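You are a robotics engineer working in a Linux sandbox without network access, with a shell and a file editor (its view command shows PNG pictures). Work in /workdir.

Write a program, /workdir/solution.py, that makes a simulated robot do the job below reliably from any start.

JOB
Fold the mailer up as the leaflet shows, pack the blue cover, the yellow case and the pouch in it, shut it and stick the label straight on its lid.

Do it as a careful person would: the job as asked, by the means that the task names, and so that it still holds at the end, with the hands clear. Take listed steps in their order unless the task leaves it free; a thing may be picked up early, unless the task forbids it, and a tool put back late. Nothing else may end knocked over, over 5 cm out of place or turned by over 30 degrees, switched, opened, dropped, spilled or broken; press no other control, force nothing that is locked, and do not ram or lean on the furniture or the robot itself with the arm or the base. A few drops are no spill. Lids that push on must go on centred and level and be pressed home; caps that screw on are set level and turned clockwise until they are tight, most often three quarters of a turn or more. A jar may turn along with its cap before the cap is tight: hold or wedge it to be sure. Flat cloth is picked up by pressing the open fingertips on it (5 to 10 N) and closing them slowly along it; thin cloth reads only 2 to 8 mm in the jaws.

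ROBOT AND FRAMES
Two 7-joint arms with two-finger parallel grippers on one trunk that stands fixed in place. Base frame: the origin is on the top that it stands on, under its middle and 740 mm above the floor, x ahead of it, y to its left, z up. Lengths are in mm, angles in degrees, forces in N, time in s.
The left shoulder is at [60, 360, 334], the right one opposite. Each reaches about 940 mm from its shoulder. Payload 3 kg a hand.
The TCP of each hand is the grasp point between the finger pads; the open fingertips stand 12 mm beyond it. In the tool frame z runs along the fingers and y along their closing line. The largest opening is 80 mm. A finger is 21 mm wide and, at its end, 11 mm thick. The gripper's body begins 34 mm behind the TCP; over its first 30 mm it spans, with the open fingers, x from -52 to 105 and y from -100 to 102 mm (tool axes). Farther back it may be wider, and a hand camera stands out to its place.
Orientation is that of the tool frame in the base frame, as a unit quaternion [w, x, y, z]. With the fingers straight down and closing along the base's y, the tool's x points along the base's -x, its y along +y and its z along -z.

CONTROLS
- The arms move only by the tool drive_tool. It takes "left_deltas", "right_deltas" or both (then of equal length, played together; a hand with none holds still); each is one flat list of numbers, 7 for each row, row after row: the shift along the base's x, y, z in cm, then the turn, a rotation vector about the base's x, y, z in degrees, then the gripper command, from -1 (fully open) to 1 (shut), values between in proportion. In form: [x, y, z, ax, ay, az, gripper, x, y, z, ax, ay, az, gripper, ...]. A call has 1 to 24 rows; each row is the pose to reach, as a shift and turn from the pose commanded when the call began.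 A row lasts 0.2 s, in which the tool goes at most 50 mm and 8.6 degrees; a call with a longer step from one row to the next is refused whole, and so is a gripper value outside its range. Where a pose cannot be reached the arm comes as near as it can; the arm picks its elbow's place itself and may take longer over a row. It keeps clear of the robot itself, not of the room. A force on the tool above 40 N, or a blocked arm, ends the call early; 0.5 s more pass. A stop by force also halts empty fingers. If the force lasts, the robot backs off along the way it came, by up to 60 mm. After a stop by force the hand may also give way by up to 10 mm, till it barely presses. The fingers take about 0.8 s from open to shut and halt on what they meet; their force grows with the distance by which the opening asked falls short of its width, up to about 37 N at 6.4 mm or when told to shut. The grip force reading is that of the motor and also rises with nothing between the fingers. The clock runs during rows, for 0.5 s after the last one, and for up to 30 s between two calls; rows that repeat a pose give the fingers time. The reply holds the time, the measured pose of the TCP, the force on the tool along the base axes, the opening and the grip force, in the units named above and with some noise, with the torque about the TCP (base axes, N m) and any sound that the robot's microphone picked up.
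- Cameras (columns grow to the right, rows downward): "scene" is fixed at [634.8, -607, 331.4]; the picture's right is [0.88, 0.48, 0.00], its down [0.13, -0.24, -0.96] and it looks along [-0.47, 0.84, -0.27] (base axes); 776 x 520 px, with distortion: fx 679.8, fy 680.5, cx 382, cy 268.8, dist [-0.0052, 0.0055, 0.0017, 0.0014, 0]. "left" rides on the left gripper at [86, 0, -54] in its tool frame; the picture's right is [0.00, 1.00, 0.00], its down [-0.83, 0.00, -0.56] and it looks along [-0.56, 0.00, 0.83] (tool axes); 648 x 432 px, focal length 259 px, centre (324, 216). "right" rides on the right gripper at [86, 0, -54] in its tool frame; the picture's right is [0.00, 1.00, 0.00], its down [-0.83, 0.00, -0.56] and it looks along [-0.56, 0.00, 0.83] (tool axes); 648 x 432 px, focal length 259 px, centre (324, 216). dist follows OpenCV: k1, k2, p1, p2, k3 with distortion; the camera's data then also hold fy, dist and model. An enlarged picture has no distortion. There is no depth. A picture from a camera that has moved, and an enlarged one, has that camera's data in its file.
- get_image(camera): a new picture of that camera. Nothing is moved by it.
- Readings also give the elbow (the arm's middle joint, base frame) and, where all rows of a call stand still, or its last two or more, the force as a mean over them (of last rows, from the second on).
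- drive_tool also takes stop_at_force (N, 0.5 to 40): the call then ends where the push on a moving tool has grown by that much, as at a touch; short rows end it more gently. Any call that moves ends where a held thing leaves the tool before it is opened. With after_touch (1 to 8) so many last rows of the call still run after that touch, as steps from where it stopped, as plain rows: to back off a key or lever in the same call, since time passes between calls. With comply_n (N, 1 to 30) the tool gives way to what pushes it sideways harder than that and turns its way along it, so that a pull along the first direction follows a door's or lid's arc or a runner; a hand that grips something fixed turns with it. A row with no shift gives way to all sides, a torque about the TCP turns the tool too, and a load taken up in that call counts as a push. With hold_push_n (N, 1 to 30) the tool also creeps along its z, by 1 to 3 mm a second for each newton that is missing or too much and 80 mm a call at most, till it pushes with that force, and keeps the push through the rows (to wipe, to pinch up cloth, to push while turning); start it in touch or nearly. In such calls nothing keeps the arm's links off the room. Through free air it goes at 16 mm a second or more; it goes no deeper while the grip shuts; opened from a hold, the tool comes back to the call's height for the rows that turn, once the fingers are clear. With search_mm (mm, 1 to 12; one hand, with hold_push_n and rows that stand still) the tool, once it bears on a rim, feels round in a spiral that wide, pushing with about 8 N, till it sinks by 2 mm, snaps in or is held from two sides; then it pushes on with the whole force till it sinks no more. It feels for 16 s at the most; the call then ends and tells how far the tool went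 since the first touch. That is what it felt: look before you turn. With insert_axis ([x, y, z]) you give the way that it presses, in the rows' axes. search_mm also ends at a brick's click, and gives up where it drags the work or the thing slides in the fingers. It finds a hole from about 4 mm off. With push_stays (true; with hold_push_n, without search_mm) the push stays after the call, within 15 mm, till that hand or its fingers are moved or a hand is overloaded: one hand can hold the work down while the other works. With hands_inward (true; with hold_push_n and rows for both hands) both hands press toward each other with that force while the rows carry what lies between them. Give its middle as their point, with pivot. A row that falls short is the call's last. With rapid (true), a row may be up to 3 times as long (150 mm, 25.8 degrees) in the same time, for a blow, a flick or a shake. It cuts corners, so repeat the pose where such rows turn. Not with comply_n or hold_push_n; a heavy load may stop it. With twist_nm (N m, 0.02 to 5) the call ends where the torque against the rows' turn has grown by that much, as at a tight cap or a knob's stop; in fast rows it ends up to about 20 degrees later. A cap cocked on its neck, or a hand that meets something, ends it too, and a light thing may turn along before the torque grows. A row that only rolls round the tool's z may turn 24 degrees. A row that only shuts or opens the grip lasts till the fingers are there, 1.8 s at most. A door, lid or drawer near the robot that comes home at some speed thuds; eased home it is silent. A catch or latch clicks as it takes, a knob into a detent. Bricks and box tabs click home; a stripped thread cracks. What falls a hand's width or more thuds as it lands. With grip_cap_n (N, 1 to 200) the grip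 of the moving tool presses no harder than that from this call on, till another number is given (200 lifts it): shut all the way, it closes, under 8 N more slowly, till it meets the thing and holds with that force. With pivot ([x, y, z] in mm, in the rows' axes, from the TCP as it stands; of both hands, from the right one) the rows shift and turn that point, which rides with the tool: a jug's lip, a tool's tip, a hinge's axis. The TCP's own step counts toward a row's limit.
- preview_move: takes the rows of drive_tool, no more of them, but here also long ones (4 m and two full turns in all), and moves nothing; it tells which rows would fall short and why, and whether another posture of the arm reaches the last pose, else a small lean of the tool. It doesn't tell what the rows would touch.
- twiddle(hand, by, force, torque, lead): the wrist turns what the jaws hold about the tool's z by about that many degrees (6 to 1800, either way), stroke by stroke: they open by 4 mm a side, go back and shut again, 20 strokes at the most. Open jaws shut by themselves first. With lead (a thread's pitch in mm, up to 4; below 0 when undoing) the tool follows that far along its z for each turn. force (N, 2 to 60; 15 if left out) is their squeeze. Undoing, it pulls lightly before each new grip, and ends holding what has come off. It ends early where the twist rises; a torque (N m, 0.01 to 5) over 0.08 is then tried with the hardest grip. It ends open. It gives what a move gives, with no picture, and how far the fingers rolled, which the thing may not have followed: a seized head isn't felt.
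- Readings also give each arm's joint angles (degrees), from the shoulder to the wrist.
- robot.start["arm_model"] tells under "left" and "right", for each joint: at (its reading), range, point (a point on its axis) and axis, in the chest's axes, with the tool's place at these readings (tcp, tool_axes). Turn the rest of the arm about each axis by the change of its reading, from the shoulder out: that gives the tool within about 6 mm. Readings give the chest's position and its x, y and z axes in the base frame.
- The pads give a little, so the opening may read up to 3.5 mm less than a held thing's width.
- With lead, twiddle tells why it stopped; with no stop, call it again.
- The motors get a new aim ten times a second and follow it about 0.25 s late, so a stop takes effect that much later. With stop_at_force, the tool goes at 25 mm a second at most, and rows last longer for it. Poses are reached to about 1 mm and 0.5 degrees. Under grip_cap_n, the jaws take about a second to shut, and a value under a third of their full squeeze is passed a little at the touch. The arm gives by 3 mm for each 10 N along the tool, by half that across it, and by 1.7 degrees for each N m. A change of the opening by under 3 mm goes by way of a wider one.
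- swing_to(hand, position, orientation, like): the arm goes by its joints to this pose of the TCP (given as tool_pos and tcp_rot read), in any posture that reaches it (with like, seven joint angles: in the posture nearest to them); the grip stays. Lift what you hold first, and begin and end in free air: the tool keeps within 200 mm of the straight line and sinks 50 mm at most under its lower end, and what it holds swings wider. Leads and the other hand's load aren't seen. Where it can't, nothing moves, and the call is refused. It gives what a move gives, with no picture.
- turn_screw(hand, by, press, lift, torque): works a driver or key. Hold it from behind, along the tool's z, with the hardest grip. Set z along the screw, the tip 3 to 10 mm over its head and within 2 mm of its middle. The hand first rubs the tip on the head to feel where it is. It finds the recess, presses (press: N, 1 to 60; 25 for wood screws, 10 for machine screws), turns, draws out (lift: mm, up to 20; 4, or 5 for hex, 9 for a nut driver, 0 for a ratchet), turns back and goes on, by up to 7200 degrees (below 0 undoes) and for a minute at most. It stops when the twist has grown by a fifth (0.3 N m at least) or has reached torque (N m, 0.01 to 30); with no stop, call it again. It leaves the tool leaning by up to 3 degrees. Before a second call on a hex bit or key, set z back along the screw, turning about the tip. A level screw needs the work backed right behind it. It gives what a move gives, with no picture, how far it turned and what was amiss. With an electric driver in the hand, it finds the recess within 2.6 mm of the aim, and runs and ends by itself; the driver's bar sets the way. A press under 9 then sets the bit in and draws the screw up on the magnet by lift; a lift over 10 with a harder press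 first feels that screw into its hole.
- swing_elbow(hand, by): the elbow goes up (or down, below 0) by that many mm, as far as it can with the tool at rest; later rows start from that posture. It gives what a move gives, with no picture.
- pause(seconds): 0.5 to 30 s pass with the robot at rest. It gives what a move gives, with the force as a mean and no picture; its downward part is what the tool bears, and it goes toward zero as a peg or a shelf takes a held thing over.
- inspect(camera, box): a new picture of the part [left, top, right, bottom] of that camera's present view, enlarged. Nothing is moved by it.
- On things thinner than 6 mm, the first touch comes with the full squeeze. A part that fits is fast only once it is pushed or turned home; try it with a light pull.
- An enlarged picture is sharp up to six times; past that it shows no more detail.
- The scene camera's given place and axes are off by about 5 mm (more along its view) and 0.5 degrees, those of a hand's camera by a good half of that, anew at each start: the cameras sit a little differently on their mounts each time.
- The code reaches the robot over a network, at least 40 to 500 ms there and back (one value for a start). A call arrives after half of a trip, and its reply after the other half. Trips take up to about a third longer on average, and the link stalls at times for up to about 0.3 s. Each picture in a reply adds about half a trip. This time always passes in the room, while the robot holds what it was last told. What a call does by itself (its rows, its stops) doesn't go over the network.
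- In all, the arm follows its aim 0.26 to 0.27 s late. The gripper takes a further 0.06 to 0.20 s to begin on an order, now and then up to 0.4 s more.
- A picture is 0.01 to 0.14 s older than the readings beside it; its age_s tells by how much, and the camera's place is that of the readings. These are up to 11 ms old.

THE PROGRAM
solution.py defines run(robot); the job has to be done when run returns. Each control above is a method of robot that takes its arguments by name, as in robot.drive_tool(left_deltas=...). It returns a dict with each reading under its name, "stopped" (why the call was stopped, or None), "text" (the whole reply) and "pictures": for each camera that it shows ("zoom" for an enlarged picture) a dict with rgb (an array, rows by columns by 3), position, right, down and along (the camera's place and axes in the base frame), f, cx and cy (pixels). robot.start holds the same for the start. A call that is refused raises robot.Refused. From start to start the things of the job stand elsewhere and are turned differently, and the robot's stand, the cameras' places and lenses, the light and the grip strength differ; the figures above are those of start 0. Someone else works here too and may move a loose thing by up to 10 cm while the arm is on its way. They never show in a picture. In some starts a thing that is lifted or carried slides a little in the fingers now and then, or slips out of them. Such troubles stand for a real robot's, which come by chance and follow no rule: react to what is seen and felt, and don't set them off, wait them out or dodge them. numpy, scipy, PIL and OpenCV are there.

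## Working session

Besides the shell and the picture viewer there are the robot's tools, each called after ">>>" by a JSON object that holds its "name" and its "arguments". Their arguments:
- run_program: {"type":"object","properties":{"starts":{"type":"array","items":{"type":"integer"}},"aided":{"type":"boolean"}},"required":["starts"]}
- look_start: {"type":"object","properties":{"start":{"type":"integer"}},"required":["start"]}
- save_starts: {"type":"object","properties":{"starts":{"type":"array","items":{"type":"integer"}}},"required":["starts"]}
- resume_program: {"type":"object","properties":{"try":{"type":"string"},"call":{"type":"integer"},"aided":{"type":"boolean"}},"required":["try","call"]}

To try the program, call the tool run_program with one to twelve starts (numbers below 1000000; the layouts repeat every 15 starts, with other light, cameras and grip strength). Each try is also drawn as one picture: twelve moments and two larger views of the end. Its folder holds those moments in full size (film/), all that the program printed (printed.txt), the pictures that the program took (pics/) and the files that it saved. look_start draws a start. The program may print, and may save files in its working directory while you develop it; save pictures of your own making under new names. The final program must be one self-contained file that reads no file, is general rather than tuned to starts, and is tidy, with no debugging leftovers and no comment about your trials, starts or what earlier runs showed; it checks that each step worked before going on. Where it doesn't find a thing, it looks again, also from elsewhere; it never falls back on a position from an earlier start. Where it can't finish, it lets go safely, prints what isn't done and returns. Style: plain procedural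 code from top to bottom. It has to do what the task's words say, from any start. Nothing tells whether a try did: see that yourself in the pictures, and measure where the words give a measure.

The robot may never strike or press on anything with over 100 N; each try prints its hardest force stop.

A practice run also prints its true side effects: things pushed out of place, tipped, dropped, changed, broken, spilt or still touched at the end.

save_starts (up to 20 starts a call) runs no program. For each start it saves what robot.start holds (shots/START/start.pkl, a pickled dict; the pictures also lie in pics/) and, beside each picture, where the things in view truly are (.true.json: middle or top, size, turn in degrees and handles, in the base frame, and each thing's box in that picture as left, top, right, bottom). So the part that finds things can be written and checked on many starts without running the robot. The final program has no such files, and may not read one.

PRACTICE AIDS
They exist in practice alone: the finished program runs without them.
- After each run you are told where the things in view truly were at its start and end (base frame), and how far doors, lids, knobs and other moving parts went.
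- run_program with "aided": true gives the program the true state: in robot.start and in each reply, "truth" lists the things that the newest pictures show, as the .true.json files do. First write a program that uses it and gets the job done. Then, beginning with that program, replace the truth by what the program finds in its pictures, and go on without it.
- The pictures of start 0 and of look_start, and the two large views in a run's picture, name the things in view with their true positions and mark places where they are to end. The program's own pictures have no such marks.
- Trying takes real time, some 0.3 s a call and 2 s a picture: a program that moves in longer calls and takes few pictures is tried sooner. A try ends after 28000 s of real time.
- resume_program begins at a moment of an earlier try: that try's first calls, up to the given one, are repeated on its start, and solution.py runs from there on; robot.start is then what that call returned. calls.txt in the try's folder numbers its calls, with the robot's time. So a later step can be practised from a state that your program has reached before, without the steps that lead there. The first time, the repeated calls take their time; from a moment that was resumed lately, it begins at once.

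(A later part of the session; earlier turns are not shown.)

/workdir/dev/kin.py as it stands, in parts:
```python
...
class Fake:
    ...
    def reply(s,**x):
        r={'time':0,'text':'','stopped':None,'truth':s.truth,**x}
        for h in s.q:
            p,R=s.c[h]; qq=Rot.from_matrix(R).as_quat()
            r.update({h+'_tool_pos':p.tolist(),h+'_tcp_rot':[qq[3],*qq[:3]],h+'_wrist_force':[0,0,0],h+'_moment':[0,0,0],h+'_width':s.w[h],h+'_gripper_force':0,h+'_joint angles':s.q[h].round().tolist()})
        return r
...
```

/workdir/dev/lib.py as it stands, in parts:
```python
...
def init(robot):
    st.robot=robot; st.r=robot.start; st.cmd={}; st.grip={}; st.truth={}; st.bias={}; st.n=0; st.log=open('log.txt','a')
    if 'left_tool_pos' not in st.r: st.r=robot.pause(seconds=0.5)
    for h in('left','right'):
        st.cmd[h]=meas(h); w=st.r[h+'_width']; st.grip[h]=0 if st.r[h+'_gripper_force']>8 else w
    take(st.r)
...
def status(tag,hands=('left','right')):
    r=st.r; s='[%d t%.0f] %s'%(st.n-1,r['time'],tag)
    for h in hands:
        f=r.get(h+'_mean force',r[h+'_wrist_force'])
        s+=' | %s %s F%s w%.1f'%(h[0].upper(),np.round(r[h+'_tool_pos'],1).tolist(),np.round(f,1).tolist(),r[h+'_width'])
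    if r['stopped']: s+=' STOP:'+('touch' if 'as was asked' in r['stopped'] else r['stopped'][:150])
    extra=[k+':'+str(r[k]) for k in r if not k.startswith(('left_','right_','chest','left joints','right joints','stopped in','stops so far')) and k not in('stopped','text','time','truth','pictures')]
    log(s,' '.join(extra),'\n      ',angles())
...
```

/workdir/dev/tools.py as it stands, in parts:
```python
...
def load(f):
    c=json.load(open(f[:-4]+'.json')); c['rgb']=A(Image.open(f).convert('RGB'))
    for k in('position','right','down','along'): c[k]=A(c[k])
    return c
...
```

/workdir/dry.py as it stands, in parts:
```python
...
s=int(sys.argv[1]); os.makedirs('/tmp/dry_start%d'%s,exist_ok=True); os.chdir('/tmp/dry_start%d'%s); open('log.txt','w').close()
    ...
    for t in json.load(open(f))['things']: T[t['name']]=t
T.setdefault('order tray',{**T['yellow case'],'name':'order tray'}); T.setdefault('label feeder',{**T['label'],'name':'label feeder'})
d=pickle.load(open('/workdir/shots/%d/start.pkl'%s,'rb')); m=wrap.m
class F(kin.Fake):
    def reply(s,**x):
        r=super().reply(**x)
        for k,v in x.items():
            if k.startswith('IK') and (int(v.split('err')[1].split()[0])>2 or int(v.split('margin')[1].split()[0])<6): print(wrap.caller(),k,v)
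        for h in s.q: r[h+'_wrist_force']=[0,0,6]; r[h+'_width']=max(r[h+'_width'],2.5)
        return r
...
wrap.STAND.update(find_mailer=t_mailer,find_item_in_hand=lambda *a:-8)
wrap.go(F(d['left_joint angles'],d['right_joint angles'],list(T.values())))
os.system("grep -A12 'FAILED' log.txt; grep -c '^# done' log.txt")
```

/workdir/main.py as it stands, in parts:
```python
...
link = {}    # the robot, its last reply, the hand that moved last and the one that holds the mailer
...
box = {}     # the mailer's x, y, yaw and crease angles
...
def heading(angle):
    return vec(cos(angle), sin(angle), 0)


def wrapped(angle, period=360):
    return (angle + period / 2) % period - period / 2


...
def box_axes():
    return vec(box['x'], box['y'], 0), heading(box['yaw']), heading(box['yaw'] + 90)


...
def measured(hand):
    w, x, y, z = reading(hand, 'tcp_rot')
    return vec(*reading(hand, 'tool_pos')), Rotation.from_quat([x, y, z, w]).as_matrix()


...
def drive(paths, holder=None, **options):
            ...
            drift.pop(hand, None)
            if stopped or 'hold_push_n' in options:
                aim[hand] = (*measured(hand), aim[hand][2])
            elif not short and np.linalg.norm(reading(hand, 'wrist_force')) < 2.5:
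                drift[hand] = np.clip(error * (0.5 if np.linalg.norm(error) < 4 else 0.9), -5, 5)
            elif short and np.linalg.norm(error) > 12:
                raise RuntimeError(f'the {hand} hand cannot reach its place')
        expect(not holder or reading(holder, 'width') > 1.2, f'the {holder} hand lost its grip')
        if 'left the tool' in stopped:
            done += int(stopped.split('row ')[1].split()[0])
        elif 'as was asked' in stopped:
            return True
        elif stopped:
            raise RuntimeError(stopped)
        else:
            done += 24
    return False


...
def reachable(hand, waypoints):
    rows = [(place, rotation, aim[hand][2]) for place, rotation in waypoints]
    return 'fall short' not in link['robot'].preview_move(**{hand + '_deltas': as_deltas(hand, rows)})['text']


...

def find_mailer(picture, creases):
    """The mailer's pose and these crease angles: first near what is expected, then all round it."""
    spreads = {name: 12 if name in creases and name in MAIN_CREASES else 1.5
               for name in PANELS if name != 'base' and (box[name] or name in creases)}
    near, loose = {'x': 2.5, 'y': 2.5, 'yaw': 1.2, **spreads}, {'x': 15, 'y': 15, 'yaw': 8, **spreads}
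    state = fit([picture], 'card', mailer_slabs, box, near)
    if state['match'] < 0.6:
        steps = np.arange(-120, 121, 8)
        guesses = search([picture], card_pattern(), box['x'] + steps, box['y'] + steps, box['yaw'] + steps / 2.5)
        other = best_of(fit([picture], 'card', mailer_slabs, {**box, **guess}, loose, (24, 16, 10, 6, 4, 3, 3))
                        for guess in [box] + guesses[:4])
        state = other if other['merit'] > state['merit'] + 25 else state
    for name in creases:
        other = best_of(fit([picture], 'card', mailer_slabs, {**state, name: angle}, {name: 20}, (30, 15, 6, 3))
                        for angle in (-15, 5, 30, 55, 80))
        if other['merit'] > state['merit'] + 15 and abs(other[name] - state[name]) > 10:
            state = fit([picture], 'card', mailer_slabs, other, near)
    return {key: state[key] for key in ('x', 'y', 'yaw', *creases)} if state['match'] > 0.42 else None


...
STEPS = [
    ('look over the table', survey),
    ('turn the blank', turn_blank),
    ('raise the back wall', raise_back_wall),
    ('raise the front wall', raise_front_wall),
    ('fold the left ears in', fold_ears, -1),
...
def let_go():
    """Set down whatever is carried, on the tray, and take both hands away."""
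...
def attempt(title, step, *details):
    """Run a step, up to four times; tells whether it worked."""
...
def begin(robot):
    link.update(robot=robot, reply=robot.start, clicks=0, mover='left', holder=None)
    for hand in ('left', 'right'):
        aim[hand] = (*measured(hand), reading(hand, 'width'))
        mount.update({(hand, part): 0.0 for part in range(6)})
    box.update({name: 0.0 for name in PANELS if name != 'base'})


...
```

```bash
cd /workdir && sed -n 880,1288p main.py
```

```text
        return leading(end - 20 * across(max(angle + curl, pitch)), pitch)

    def astride(height, pitch, opening, rows=None):
        place = crease + 2.5 * out + height * UP - opening / 2 * across(pitch - 90)
        return tips(place, tool(-across(pitch), side * Y), opening, rows)

    swing(hand, leading(crease + 150 * out + 110 * UP, 55), ROLL_POSTURE[side])
    move(hand, [leading(crease + 152 * out - 20 * UP, 55)], speed=20)
    move(hand, [lift(0)], speed=10)
    move(hand, [lift(angle) for angle in range(5, 86, 5)], speed=14)
    box.update({name + ' wall': 90, name + ' rim': 85, name + ' lining': 95})
    move(hand, [astride(45, 55, 50)], speed=6, spin=4)
    move(hand, [astride(40, 72, 50), astride(34, 84, 50), astride(27, 90, 42, 3)], speed=6, spin=4)
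    move(hand, [astride(27, 90, opening, 2) for opening in (36, 30, 25)])


def latch_wall(side):
    """With the fingers astride the wall, squeeze it and press on its rim till both tabs click home."""
    hand = HELPER[side]
    o, X, _ = box_axes()
    out = side * X
    move(hand, [jaws(25, 8)], hold_push_n=12)
    centring = 105 - (aim[hand][0] - o) @ out
    for _ in range(8):
        move(hand, [(aim[hand][0] + centring * out, None, 5, 8)], hold_push_n=6)
        centring = 0.25 * out @ reading(hand, 'wrist_force')
        move(hand, [(aim[hand][0] + centring * out, None, 9, 2), jaws(9, 12)], hold_push_n=28)
        centring = 0.2 * out @ reading(hand, 'wrist_force')
        if link['clicks'] >= 2:
            break
    move(hand, [(aim[hand][0] + centring * out, None, 9, 12)], hold_push_n=30)
    place = aim[hand][0]
    move(hand, [(place + 10 * UP, None, 30, 4), (place + 80 * UP,), (place + 50 * out + 190 * UP,)])
    expect(link['clicks'] >= 2, 'the tabs did not click home')


def fold_wall(side):
    name = SIDE[side]
    if box[name + ' wall'] or link['holder'] != HOLDER[side]:
        present(side)
    roll_wall(side)
    slide([HOLDER[side], HELPER[side]], [near_edge(40, 245, 95) if side < 0 else near_edge(85, 160, 58)])
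    latch_wall(side)
    box.update({'back': 84, name + ' front ear': 90, name + ' back ear': 90})
    look_at_mailer(HELPER[side])
    box['front'] = 84


def fold_wing(side):
    hand, name = HELPER[side], SIDE[side] + ' wing'
    hold_front(HOLDER[side], 30 if side < 0 else 80)
    slide([HOLDER[side]], [near_edge(25, 200, 80), near_edge(15, 250, 112)] if side < 0 else [near_edge(40, 140, 48)])
    bear_down(HOLDER[side])
    swing(hand, side_view(side, 210), SIDE_POSTURE[side])
    look_at_mailer(hand, ['lid', name])
    out = side * box_axes()[1]
    at = hook(on_lid(lid_angle(), 48) + 98 * out, out, slope(lid_angle()), slope(lid_angle() + 90), 10)
    move(hand, [at(100, 20, 40)])
    move(hand, [at(75, 20), at(40, 20), SETTLE], speed=20)
    move(hand, [at(40, -12), at(35, -28), at(22, -40), at(0, -38), at(-20, -35)], speed=8)
    move(hand, [jaws(12, 4)])
    wait(6)
    move(hand, [jaws(40), at(20, -35), at(75, -35, 30)], speed=15)
    move(hand, [side_view(side, 210)])
    box[name] = 90
    look_at_mailer(hand, ['lid', name])
    expect(box[name] > 70, 'the wing has sprung back')


# ---------------------------------------------------------------- packing

def box_view():
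    o, X, Y = box_axes()
    return o + 40 * X - 70 * Y + 220 * UP, tool(-UP, X)


def place_box():
    """Set the box down with its front toward the tray."""
    shift('right', 60 * UP)
    park('right')
    hold_front('left', 30)
    slide(['left'], [near_edge(40, 190, 60), near_edge(45, 165, 20), near_edge(45, 125, -5)])
    withdraw('left', rise=60)
    move('left', [box_view()])
    look_at_mailer('left', ['lid'])
    expect(abs(wrapped(box['yaw'] + 5)) < 10, 'the box did not follow')


def is_packed(name):
    """Whether an item lies inside the box, below its rim."""
    o, X, Y = box_axes()
    pose = find_item(photo('left'), name, box['x'], box['y'], 11 + ITEM_HEIGHT * list(ITEMS).index(name), 70)
    if not pose:
        return False
    corners = item_slabs(name, pose)[0] - o
    return abs(corners @ X).max() < 108 and abs(corners @ Y).max() < 66 and corners[:, 2].max() < 62


def seek(name):
    """Look for an item over the tray, then toward the box and over it."""
    x, y, _ = room['tray']
    for x, y, z in [(x, y, 220), (x + 60, y + 60, 260), (box['x'] - 40, box['y'] - 90, 280), (x + 90, y - 70, 260)]:
        move('left', [(vec(x + 20, y + 40, z), upright(60), 70)])
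        pose = find_item(photo('left'), name, x, y, 14, 160)
        if pose:
            return pose
    raise RuntimeError(f'the {name} is not in sight')


def item_grip(name, pose):
    """Waypoints over an item and on it, as near to square and central as the arm can reach."""
    o, X, Y = box_axes()
    middle = vec(pose['x'], pose['y'], max(pose['z'], 8) + 10)
    if pose['z'] < 17:
        middle[2] = 24 if gap_to(middle[None], *room['tray'], 220, 240) < 20 else 18
    by_box = gap_to(middle[None], box['x'], box['y'], box['yaw'], 280, 180) < 0
    yaw = 60 + wrapped(pose['yaw'] - 60, 180)
    for along, twist in [(8, 0), (22, 0), (45, 0), (22, 15), (22, -15), (22, 30), (22, -30)]:
        for way in (yaw, yaw + 180):
            spot = middle + min(along, ITEMS[name][0] / 2 - 20) * heading(way)
            rotation = turn(X, 15 * by_box) @ upright(way + twist)
            grip = [(spot - height * rotation[:, 2], rotation) for height in (85, 0)]
            if reachable('left', grip):
                return grip
    raise RuntimeError(f'the {name} is out of reach')


def pick(name):
    """Find an item, look again from close above it, and grip it."""
    pose = seek(name)
    for _ in range(4):
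        above, on = item_grip(name, pose)
        move('left', [(vec(*above[0][:2], max(above[0][2], 170)), above[1]), above, SETTLE])
        near = find_item(photo('left'), name, pose['x'], pose['y'], 14, 110)
        expect(near, f'the {name} has gone from its place')
        moved, pose = np.hypot(near['x'] - pose['x'], near['y'] - pose['y']), near
        if moved < 12:
            break
    above, on = item_grip(name, pose)
    move('left', [(on[0] - 30 * on[1][:, 2], on[1]), SETTLE])
    expect(not move('left', [on], speed=5, stop_at_force=8), f'a finger met something beside the {name}')
    move('left', [jaws(0, 4)])
    expect(abs(reading('left', 'width') - ITEMS[name][1] + 1) < 5, f'the {name} is not between the fingers')
    shift('left', 30 * UP, speed=15, holder='left')
    move('left', [(vec(*on[0][:2], max(130, on[0][2] + 70)),)], holder='left')


def put_in(name):
    """Stack the held item in the middle of the box, with the hand leaning clear of the lid."""
    o, X, Y = box_axes()
    move('left', [(o - 165 * Y + 160 * UP, tool(-UP, X))], holder='left')
    look_at_mailer('left')
    o, X, Y = box_axes()
    leaning = turn(X, 15) @ tool(-UP, X)
    down = leaning[:, 2]
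    spot = o - 9 * Y + max(47, 31 + list(ITEMS).index(name) * ITEM_HEIGHT) * UP
    move('left', [(spot - 90 * down, leaning), SETTLE], holder='left')
    held = find_item_in_hand(photo('left'), name)
    expect(held, f'the {name} does not show in the hand')
    spot = spot - held['x'] * X - max(held['z'] - 10, 0) * down
    move('left', [(spot - 50 * down,), SETTLE], speed=15, holder='left')
    move('left', [(spot,)], speed=5, stop_at_force=10, holder='left')
    expect(np.linalg.norm(aim['left'][0] - spot) < 20, f'the {name} caught on the box')
    move('left', [jaws(reading('left', 'width') + 7, 4), (spot - 90 * down,)], speed=20)


def pack(name):
    for _ in range(4):
        if not carrying('left'):
            move('left', [box_view()])
            look_at_mailer('left', ['lid'])
            if is_packed(name):
                return
            pick(name)
        put_in(name)
    raise RuntimeError(f'the {name} does not lie in the box')


# ---------------------------------------------------------------- the lid

def look_at_lid():
    o, X, Y = box_axes()
    move('right', [(o - 60 * X - 60 * Y + 290 * UP, tool(-UP, -X), 50)])
    look_at_mailer('right', ['lid', 'tuck'])


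def crease_tuck():
    """Pinch the tuck flap by its tip, fold it forward and carry the lid forward with it."""
    park('left')
    move('right', [(vec(480, -120, 330), upright(180), 50)])
    look_at_lid()
    X, rest, start = box_axes()[1], lid_angle(), box['tuck']

    def at(lid, tuck, back=0):
        flap = slope(lid - tuck)
        return on_lid(lid, 114.5) + (46 + back) * flap, tool(-flap, -X)

    move('right', [(at(rest, start, 70)[0], at(rest, start + 12)[1]), SETTLE])
    move('right', [(at(rest, start)[0],), SETTLE], speed=15)
    move('right', [(*at(rest, start + 12), 0, 5)])
    pinch('right')
    move('right', [at(rest, tuck) for tuck in np.linspace(start + 12, rest - 3, 16)[1:]], speed=20, holder='right')
    wait(4)
    move('right', [at(lid, lid - np.interp(lid, [64, rest], [8, 3])) for lid in np.linspace(rest, 64, 10)[1:]], speed=10)
    wait(4)
    move('right', [at(72, 58), at(80, 60), jaws(50, 4), at(80, 60, 50)], speed=15)
    shift('right', 80 * UP - 30 * box_axes()[2])
    box.update(back=90, lid=8, tuck=60)
    look_at_lid()
    expect(box['tuck'] > 40, 'the tuck flap has sprung back')


def shut_lid():
    """With the left hand behind the back wall, guide the tuck flap in and push the lid down."""
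    look_at_lid()
    o, X, Y = box_axes()
    backing = tool(-Y * cos(24) - UP * sin(24), UP)

    def behind(gap):
        return tips(o + 33 * X + (66.5 + gap) * Y + 55 * UP - 10.5 * backing[:, 0], backing, 80)

    def guiding(lid, tuck, pitch=90, off=0):
        place = on_lid(lid, 114.5) - 15 * X + 28 * slope(lid - tuck) + (1.5 + off) * slope(lid - tuck + 90)
        return tips(place + 27.5 * slope(pitch + 90), tool(-slope(pitch), -X), 55)

    def pushing(lid, opening=80, rows=None):
        place = on_lid(lid, 68) - 15 * X + 1.5 * slope(lid + 90) - opening / 2 * Y
        return tips(place, tool(-UP, -X), opening, rows)

    swing('left', (behind(100)[0] + 100 * X + 50 * UP, backing), [-37, 19, 33, 165, 84, 50, 0])
    move('left', [behind(50), behind(10), SETTLE])
    move('left', [behind(-1), SETTLE], speed=5)
    lid, tuck = lid_angle(), box['tuck']
    if lid > 19:
        move('right', [guiding(lid, tuck, off=60), guiding(lid, tuck, off=8), SETTLE])
        path = [(68, 76, 90), (55, 92, 90), (42, 100, 90), (30, 102, 88), (24, 101, 83), (19, 99, 77)]
        path = np.array([(lid, tuck, 90)] + [stage for stage in path if stage[0] < lid], float)
        move('right', [guiding(*stage) for pair in zip(path, path[1:]) for stage in np.linspace(*pair, 5)[1:]], speed=8)
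        move('right', [pushing(17, 55, 4), pushing(15, 80, 4)])
    else:
        move('right', [pushing(50), pushing(25)])
    move('right', [pushing(10), pushing(5)], speed=3)
    move('right', [pushing(0), pushing(-3)], speed=2, stop_at_force=12)
    wait(4)
    shift('right', 60 * UP, speed=8)
    move('left', [behind(50), (behind(90)[0] + 100 * X + 80 * UP,)])
    move('right', [(o - 110 * X + 170 * UP,)])
    box.update(lid=92, tuck=87)
    look_at_mailer('right', ['lid'])
    expect(lid_angle() < 10, 'the lid does not stay shut')
    box['lid'] = 92


# ---------------------------------------------------------------- the label

def label_grip(middle, toward, pitch, back=0, rise=0):
    """Waypoint with the fingertips 14 mm inside the label's free edge."""
    rotation = tool(-toward * cos(pitch) - UP * sin(pitch), np.cross(UP, toward))
    return tips(middle + (31 + back) * toward + rise * UP, rotation)[:2]


def take_label():
    """Pinch the label by the edge that juts out of the feeder and peel it off."""
    shift('right', vec(60, -120, 90))
    park('right')
    x, y, yaw = room['label']
    move('left', [jaws(30, 1)])
    swing('left', label_grip(vec(x, y, LABEL_HEIGHT), heading(yaw), 30, 90, 110), [-60, 28, 22, 131, -30, 85, -92])
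    x, y, yaw = look('left', 'label', find_label, x, y, 120)
    move('left', [label_grip(vec(x, y, LABEL_HEIGHT), heading(yaw), 30, 45, 30)])
    x, y, yaw = room['label'] = look('left', 'label', find_label, x, y, 110)
    middle, toward = vec(x, y, LABEL_HEIGHT + 1), heading(yaw)
    move('left', [label_grip(middle, toward, 30, 40), SETTLE])
    move('left', [label_grip(middle, toward, 30), SETTLE], speed=10)
    move('left', [(*label_grip(middle, toward, 30, 0, 6), 0, 5)])
    move('left', [label_grip(middle, toward, 30, 5, 15), label_grip(middle, toward, 30, 20, 45)], speed=4)
    move('left', [label_grip(middle, toward, 30, 60, 90)], speed=10)
    expect(not fit_label(photo('left'), {'x': x, 'y': y, 'yaw': yaw}, LABEL_HEIGHT), 'the label is still on the feeder')
    link['holder'] = 'left'


def label_spot():
    o, X, Y = box_axes()
    return o + LABEL_PLACE[0] * X + LABEL_PLACE[1] * Y + 63.5 * UP


def lay_label():
    """Roll the label onto the lid; the upper finger then pins it while the lower one pulls off its glue."""
    x = room['edge']
    move('left', [label_grip(vec(x + 50, 350, 200), heading(-20), 38), label_grip(vec(x + 30, 150, 200), heading(-70), 38),
                  label_grip(label_spot(), -box_axes()[2], 38, 15, 110), SETTLE], speed=25, spin=6)
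    look_at_mailer('left')
    spot, toward = label_spot(), -box_axes()[2]
    move('left', [label_grip(spot, toward, 34, -19, 62), SETTLE], speed=10)
    move('left', [label_grip(spot, toward, 34, *stage) for stage in [(-18, 48), (-10, 37), (-5, 24), (-2, 13)]]
         + [jaws(0, 4)], speed=4)
    link['holder'] = None
    move('left', [label_grip(spot, toward, *stage) for stage in np.linspace((34, -2, 13), (96, -6, 11), 13)[1:]])
    move('left', [(*label_grip(spot, toward, 96, -15, 10), 18, 4)])
    touch('left', -UP, 16, 3)
    place = aim['left'][0]
    move('left', [jaws(18, 3)] + [(place + (opening - 18) / 2 * toward, None, opening, 1) for opening in range(24, 81, 7)]
         + [SETTLE], hold_push_n=5)
    shift('left', 60 * UP, speed=10)


def press_label():
    """Press the label down all over and see that it sits straight."""
    move('left', [(*box_view(), 0)])
    look_at_mailer('left')
    x, y, yaw = look('left', 'label', find_label_on_lid)
    along, across = heading(yaw), heading(yaw + 90)
    for a, b in [(0, 0), (-32, -22), (-32, 22), (0, 22), (0, -22), (32, -22), (32, 22), (34, 0)]:
        spot = vec(x, y, LID_HEIGHT) + a * along + b * across
        move('left', [tips(spot + 30 * UP, tool(-UP, across)), tips(spot + 10 * UP, tool(-UP, across))])
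        touch('left', -UP, 20, 6)
        shift('left', 25 * UP)


def final_check():
    move('left', [box_view()])
    look_at_mailer('left')
    x, y, yaw = look('left', 'label', find_label_on_lid)
    park('left')
    expect(np.linalg.norm((vec(x, y, 0) - label_spot())[:2]) < 15 and abs(wrapped(yaw + 90 - box['yaw'])) < 6,
           'the label is askew')


# ---------------------------------------------------------------- the job

STEPS = [
    ('look over the table', survey),
    ('turn the blank', turn_blank),
    ('raise the back wall', raise_back_wall),
    ('raise the front wall', raise_front_wall),
    ('fold the left ears in', fold_ears, -1),
    ('roll the left wall in', fold_wall, -1),
    ('fold the right ears in', fold_ears, 1),
    ('roll the right wall in', fold_wall, 1),
    ('fold the right wing', fold_wing, 1),
    ('fold the left wing', fold_wing, -1),
    ('set the box down for packing', place_box),
    ('pack the blue cover', pack, 'blue cover'),
    ('pack the yellow case', pack, 'yellow case'),
    ('pack the pouch', pack, 'pouch'),
    ('fold the tuck flap', crease_tuck),
    ('shut the lid', shut_lid),
    ('take the label', take_label),
    ('lay the label on the lid', lay_label),
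    ('press the label down', press_label),
    ('see that the label sits straight', final_check),
]


def back_off(hand):
    """Get a hand clear of the work; it keeps what it carries."""
    try:
        if carrying(hand):
            shift(hand, max(160 - aim[hand][0][2], 10) * UP, speed=15)
        else:
            withdraw(hand, max(aim[hand][2], 40), 60, max(140 - aim[hand][0][2], 20))
    except (RuntimeError, link['robot'].Refused) as trouble:
        print(f'The {hand} hand could not back off: {trouble}.')


def let_go():
    """Set down whatever is carried, on the tray, and take both hands away."""
    try:
        if carrying('left'):
            move('left', [(vec(*room['tray'][:2], 130), upright(60)), (vec(*room['tray'][:2], 70),)])
            shift('left', -50 * UP, speed=4, stop_at_force=4)
            withdraw('left', 70)
        for hand in ('left', 'right'):
            back_off(hand)
        park('left')
        park('right')
    except (RuntimeError, link['robot'].Refused) as trouble:
        print(f'The hands could not be cleared: {trouble}.')


def attempt(title, step, *details):
    """Run a step, up to four times; tells whether it worked."""
    for _ in range(4):
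        try:
            step(*details)
            return True
        except (RuntimeError, link['robot'].Refused) as trouble:
            print(f'Could not {title}: {trouble}.')
            if link['mover'] != link['holder']:
                back_off(link['mover'])
    return False


def begin(robot):
    link.update(robot=robot, reply=robot.start, clicks=0, mover='left', holder=None)
    for hand in ('left', 'right'):
        aim[hand] = (*measured(hand), reading(hand, 'width'))
        mount.update({(hand, part): 0.0 for part in range(6)})
    box.update({name: 0.0 for name in PANELS if name != 'base'})


def run(robot):
    begin(robot)
    for index, step in enumerate(STEPS):
        if not attempt(*step):
            let_go()
            print('Not done:', '; '.join(title for title, *_ in STEPS[index:]) + '.')
            return
    print('The mailer is folded, packed, shut and labelled.')
```

```bash
cd /workdir; cat b.sh; cat dev/looks.py | head -60
```

```text
#!/bin/bash
# b.sh try : brief log (notes and anomalies)
for d in /workdir/runs/$1*; do echo "== $(basename $d)"; grep -E '^#|!' $d/log.txt | grep -v "${X:-^#   seen}" | cut -c1-${C:-200}; done
import pickle,glob,os,sys,json,numpy as np,cv2,importlib.util
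sys.path.insert(0,'/workdir/dev'); import tools
spec=importlib.util.spec_from_file_location('m','/workdir/main.py'); m=importlib.util.module_from_spec(spec); spec.loader.exec_module(m)
def looks(run):
    fs=sorted(glob.glob(run+'/look_*.pkl')); ps=sorted(p for p in glob.glob(run+'/pics/*.png') if 'scene' not in p and '/000_' not in p and 'zoom' not in p)
    ps=ps[len(ps)-len(fs):] if len(ps)>=len(fs) else ps
    for f,p in zip(fs,ps):
        d=pickle.load(open(f,'rb')); d['file']=p; d['run']=run; d['ask']=d['ask'] or ('find_layout',(),{}); assert d['hand'] in p,(f,p); yield d
def pic(d): return {**tools.load(d['file']),'hand':d['hand']}
class Fake:
    def get_image(s,camera): return {'pictures':{camera:s.p}}
F=Fake(); m.link['robot']=F
def photo(d): F.p=tools.load(d['file']); p=m.photo(d['hand']); p['rgb']=F.p['rgb']; return p
def reset():
    m.cast.clear(); m.mount.update({(h,i):0. for h in('left','right') for i in range(6)}); m.box.clear(); m.box.update({n:0. for n in m.PANELS if n!='base'})
def draw(p,slabs,colour='card',state=None,contrast=.25,base=None):
    im=p['rgb'].copy() if base is None else np.dstack([(p[base]*255).astype(np.uint8)]*3)
    a,b,part,nr,e,g,w=m.edge_marks(p,colour,slabs,state or {},3,contrast)
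    for q,gg,ww in zip(e-g[:,None]*nr,g,w): cv2.circle(im,(int(round(q[0])),int(round(q[1]))),1,(0,255,0) if ww>.5 and abs(gg)<2 else (255,0,0),-1)
    return im
def sheet(ims,cols,scale,out='/tmp/a.png'):
    ims=[cv2.resize(i,None,fx=scale,fy=scale,interpolation=cv2.INTER_AREA) for i in ims]; ims+=[ims[0]*0]*(-len(ims)%cols)
    cv2.imwrite(out,np.vstack([np.hstack(ims[i:i+cols]) for i in range(0,len(ims),cols)])[...,::-1])
def calib(run):
    L=list(looks(run)); reset(); P=[photo(d) for d in L if d['step']=='survey']; m.find_blank(P); return L,P
def cached(run):
    f=run+'/calib.pkl'
    if not os.path.exists(f): calib(run); pickle.dump((dict(m.mount),dict(m.cast)),open(f,'wb'))
    reset(); a,b=pickle.load(open(f,'rb')); m.mount.update(a); m.cast.update(b); return list(looks(run))
def short(n): return ''.join(w[0] for w in n.split())+('g' if 'wing' in n else '')
```

```bash
cd /workdir && cp dev/wrap.py dev/wrap_v1.py && cat > dev/wrap.py <<'EOF'
import sys,os,re,pickle,time,traceback,copy,importlib.util,shutil
import numpy as np
A=np.array
spec=importlib.util.spec_from_file_location('m','/workdir/main.py'); m=importlib.util.module_from_spec(spec); spec.loader.exec_module(m)
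NAMES={'front':'front wall','back':'back wall','lid':'lid','tuck':'tuck flap'}
for s in('left','right'):
    for a,b in(('front ear',)*2,('back ear',)*2,('wing','lid wing'),('wall','outer wall'),('rim','wall top'),('lining','inner wall')): NAMES[s+' '+a]=s+' '+b
SHORT={k:''.join(w[0] for w in k.split())+{'wing':'g'}.get(k.split()[-1],'') for k in NAMES}
T={}; S={'n':0,'step':'','seen':set(),'pics':[],'k':0}
LOG=None
KEEP=('aim','drift','mount','room','box','cast')
def log(*a): print(*a,file=LOG,flush=True)
def note(*a): log('#',*a)
def true_box():
    d={k:T['mailer '+v]['now'] for k,v in NAMES.items() if 'mailer '+v in S['seen']}
    if 'mailer' in S['seen']: t=T['mailer']; d.update(x=t['centre'][0],y=t['centre'][1],yaw=t['yaw'])
    return d
def brief():
    d=true_box(); s=''
    if 'x' in d: s='M%d,%d,%d'%(d['x'],d['y'],d['yaw'])+(' tilt%d'%T['mailer']['tilt'] if T['mailer']['tilt'] else '')
    return s+''.join(' %s%d'%(SHORT[k],d[k]) for k in NAMES if k in d and abs(d[k])>2)
def caller():
    st=[f for f in traceback.extract_stack() if f.filename.endswith('main.py') and f.name not in('drive','move','shift','swing','wait','touch','photo','withdraw','pinch','bear_down','park','look','look_at_mailer','expect','reachable')]
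    return '%s:%d'%(st[-1].name,st[-1].lineno) if st else ''
class Proxy:
    def __init__(s,r): s.r=r; s.start=r.start; s.Refused=r.Refused; s.absorb(r.start,True)
    def absorb(s,r,fresh):
        if fresh: S['seen']=set()
        for t in r.get('truth') or []: T[t['name']]=t; S['seen'].add(t['name'])
    def call(s,name,hands,**k):
        try: r=getattr(s.r,name)(**k)
        except s.Refused as e: note('REFUSED',name,caller(),str(e)[:200]); raise
        S['n']+=1; s.absorb(r,True)
        t='[%d t%.0f] %s%s'%(S['n'],r['time'],caller(),'' if name=='drive_tool' else ' '+name[:5])
        for h in('left','right'):
            f=r.get(h+'_mean force',r[h+'_wrist_force'])
            if h in hands: t+=' |%s %s F%s w%.1f'%(h[0].upper(),','.join('%.0f'%v for v in r[h+'_tool_pos']),','.join('%.0f'%v for v in f),r[h+'_width'])
            elif np.linalg.norm(f)>4: t+=' |%s F%s'%(h[0],','.join('%.0f'%v for v in f))
        if name=='swing_to': t+=' q'+','.join('%.0f'%v for v in r[hands[0]+'_joint angles'])
        why=r['stopped'] or ''
        if why: t+=' touch' if 'as was asked' in why else ' (left tool)' if 'left the tool' in why else ' !STOP '+why[:170]
        if 'out of reach' in r['text']: t+=' !REACH q'+','.join('%.0f'%v for v in r[hands[0]+'_joint angles'])+' '+[l for l in r['text'].split('\n') if 'out of reach' in l][0][:120]
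        if 'heard' in r: t+=' !heard '+str(r['heard'])
        log(t,' ',brief(),things() if S['step'][:4] in('pack','take','lay_','pres') else ''); return r
    def drive_tool(s,**k): return s.call('drive_tool',[h for h in('left','right') if h+'_deltas' in k],**k)
    def swing_to(s,**k): return s.call('swing_to',[k['hand']],**k)
    def pause(s,**k): return s.call('pause',[],**k)
    def preview_move(s,**k):
        r=s.r.preview_move(**k); S['n']+=1
        if 'fall short' in r['text']: log('[%d] preview'%S['n'],caller(),r['text'][:160].replace('\n',' '))
        return r
    def get_image(s,camera):
        r=s.r.get_image(camera=camera); S['n']+=1; s.absorb(r,True); n=S['n']
        if S['scene']: s.absorb(s.r.get_image(camera='scene'),False); S['n']+=1
        meta=dict(n=n,hand=camera,step=S['step'],where=caller(),**{k:copy.deepcopy(getattr(m,k)) for k in KEEP},true=true_box(),
                  things={k:T[k] for k in S['seen'] if 'now' not in T[k]},reply={k:v for k,v in m.link['reply'].items() if k.startswith(('left_','right_'))},ask=None)
        pickle.dump(meta,open('look_%03d.pkl'%n,'wb')); S['look']=(n,meta)
        log('[%d] look %s %s'%(n,camera,caller()),' ',brief()); return r
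    def inspect(s,**k):
        r=s.r.inspect(**k); S['n']+=1; return r
def cmp(found):
    d=true_box(); return ' '.join('%s%.1f(%s)'%(SHORT.get(k,k),v,'%+.1f'%m.wrapped(v-d[k]) if k in d else '?') for k,v in found.items())
def tru(n): return '%s y%.0f t%d'%(np.round(T[n]['centre'],1),T[n]['yaw'],T[n]['tilt']) if n in S['seen'] else '?'
def watch(name,f):
    def g(*a,**k):
        S['k']+=1; t=time.process_time()
        try: r=f(*a,**k)
        finally: S['k']-=1
        t=time.process_time()-t
        if S['k']: return r
        n,meta=S['look']; meta['ask']=(name,a[1:],k); meta['found']=r; pickle.dump(meta,open('look_%03d.pkl'%n,'wb'))
        head='  seen %.1fs %s'%(t,name[5:])
        if r is None or r is False: note(' NOTSEEN [%d] %.1fs'%(n,t),name,a[1:2],tru(a[1]) if 'item' in name else '')
        elif name=='find_blank': note(head,cmp({k:m.box[k] for k in('x','y','yaw')}))
        elif name=='find_mailer':
            d=true_box(); bad='x' in d and (np.hypot(r['x']-d['x'],r['y']-d['y'])>3.5 or abs(m.wrapped(r['yaw']-d['yaw']))>1.5 or any(abs(r[k]-d[k])>8 for k in a[1] if k in d))
            jump=np.hypot(r['x']-m.box['x'],r['y']-m.box['y'])
            note(' OFF [%d]'%n+head if bad else ' JUMP %.0f [%d]'%(jump,n)+head if jump>15 else head,cmp(r))
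        elif name=='find_item_in_hand':
            p,R=m.measured(a[0]['hand']); note(head,a[1],' '.join('%s%.1f'%(k,r[k]) for k in('x','y','z','yaw','tilt','match')),'true',np.round((A(T[a[1]]['centre'])-p)@R,1) if a[1] in S['seen'] else '?')
        elif name=='find_item': note(head,a[1],' '.join('%s%.1f'%(k,r[k]) for k in('x','y','z','yaw','tilt','match')),'true',tru(a[1]))
        else: note(head,np.round(r,1),'true',tru('order tray' if 'tray' in name else 'label') if 'edge' not in name else '')
        return r
    return g
def things():
    if 'x' not in m.box: return ''
    o,X,Y=m.box_axes(); d=true_box(); s=''
    if 'x' in d: o=A([d['x'],d['y'],0]); X=m.heading(d['yaw']); Y=m.heading(d['yaw']+90)
    for n in[*m.ITEMS,'label']:
        if n in S['seen']:
            c=A(T[n]['centre'])-o
            if np.hypot(*c[:2])<130: s+=' %s(%.0f,%.0f,%.0f y%.0f t%d)'%(n[:3],c@X,c@Y,c[2],m.wrapped(T[n]['yaw']-d.get('yaw',m.box['yaw']),180),T[n]['tilt'])
    return s
def sname(step): return step[1].__name__+''.join(str(a).split()[0] for a in step[2:])
def go(robot,first=None,last=None,state=None,scene=True,extra=None):
    global LOG
    LOG=open('log.txt','a'); S['scene']=scene; S['n']=0; T.clear(); shutil.copy('/workdir/main.py','main_used.txt')
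    for k in [k for k in dir(m) if k.startswith('find_') or k=='fit_label']: setattr(m,k,watch(k,getattr(m,k)))
    m.print=lambda *a:(note('PRINT',*a),print(*a))
    if 'left_tool_pos' not in robot.start: robot.start.update(robot.pause(seconds=0.5)); S['n']+=1
    p=Proxy(robot); m.begin(p); names=[sname(s) for s in m.STEPS]
    if first:
        d=pickle.load(open('/workdir/runs/%s/state_%s.pkl'%(state,first),'rb')); S['n']+=d['n']; T.update(d['T']); m.link.update(d['link'])
        for k in KEEP: getattr(m,k).clear(); getattr(m,k).update(d[k])
    if extra: extra(m)
    for step in m.STEPS[names.index(first) if first else 0:names.index(last)+1 if last else None]:
        S['step']=name=sname(step)
        pickle.dump({'n':S['n'],'T':T,'link':{k:v for k,v in m.link.items() if k not in('robot','reply')},**{k:getattr(m,k) for k in KEEP}},open('state_%s.pkl'%name,'wb'))
        n=S['n']
        try: ok=m.attempt(*step)
        except Exception as e:
            note('CRASH',name,'from',n,repr(e)[:200]); log(traceback.format_exc()); robot.get_image(camera='scene'); return
        if not ok:
            note('FAILED',name,'from',n); robot.get_image(camera='scene'); m.let_go(); print('FAILED',name); return
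        note('done',name,'from',n,'t%.0f'%m.link['reply']['time'],brief(),things())
    print('ALL DONE')
EOF
cat > b.sh <<'EOF'
#!/bin/bash
# b.sh try : brief log (notes and anomalies)
for d in /workdir/runs/$1*; do echo "== $(basename $d)"; grep -E '^#|!' $d/log.txt | grep -Ev "${X:-^#   seen|heard click|^# done}" | cut -c1-${C:-220}; done
EOF
cat dry.py; sed -n 1,5p runs/062*start0*/calls.txt; ls runs | tail -8
```

```text
# dry.py start : kinematic dry run of main.py
import sys,os,json,glob,pickle; sys.path.insert(0,'/workdir/dev'); import kin, wrap, numpy as np
s=int(sys.argv[1]); os.makedirs('/tmp/dry_start%d'%s,exist_ok=True); os.chdir('/tmp/dry_start%d'%s); open('log.txt','w').close()
T={}
for f in glob.glob('/workdir/shots/%d/pics/*.true.json'%s):
    for t in json.load(open(f))['things']: T[t['name']]=t
T.setdefault('order tray',{**T['yellow case'],'name':'order tray'}); T.setdefault('label feeder',{**T['label'],'name':'label feeder'})
d=pickle.load(open('/workdir/shots/%d/start.pkl'%s,'rb')); m=wrap.m
class F(kin.Fake):
    def reply(s,**x):
        r=super().reply(**x)
        for k,v in x.items():
            if k.startswith('IK') and (int(v.split('err')[1].split()[0])>2 or int(v.split('margin')[1].split()[0])<6): print(wrap.caller(),k,v)
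        for h in s.q: r[h+'_wrist_force']=[0,0,6]; r[h+'_width']=max(r[h+'_width'],2.5)
        return r
    def drive_tool(s,**k):
        r=super().drive_tool(**k)
        if 'stop_at_force' in k: r['stopped']='as was asked'
        return r
def t_mailer(h,c=()):
    b=m.box
    if 'turn_blank'==wrap.S['step']:
        while m.overhang_missing(b['x'],b['yaw'])>-4: b['x']+=2; b['yaw']+=np.clip(96-b['yaw'],0,.45)
wrap.STAND.update(find_mailer=t_mailer,find_item_in_hand=lambda *a:-8)
wrap.go(F(d['left_joint angles'],d['right_joint angles'],list(T.values())))
os.system("grep -A12 'FAILED' log.txt; grep -c '^# done' log.txt")
1 2.0 s drive_tool
2 4.2 s swing_to
3 4.8 s get_image
4 5.5 s get_image
5 9.2 s drive_tool
060_start4
061_start11
062_start0
062_start12
062_start14
062_start2
062_start5
062_start8
```

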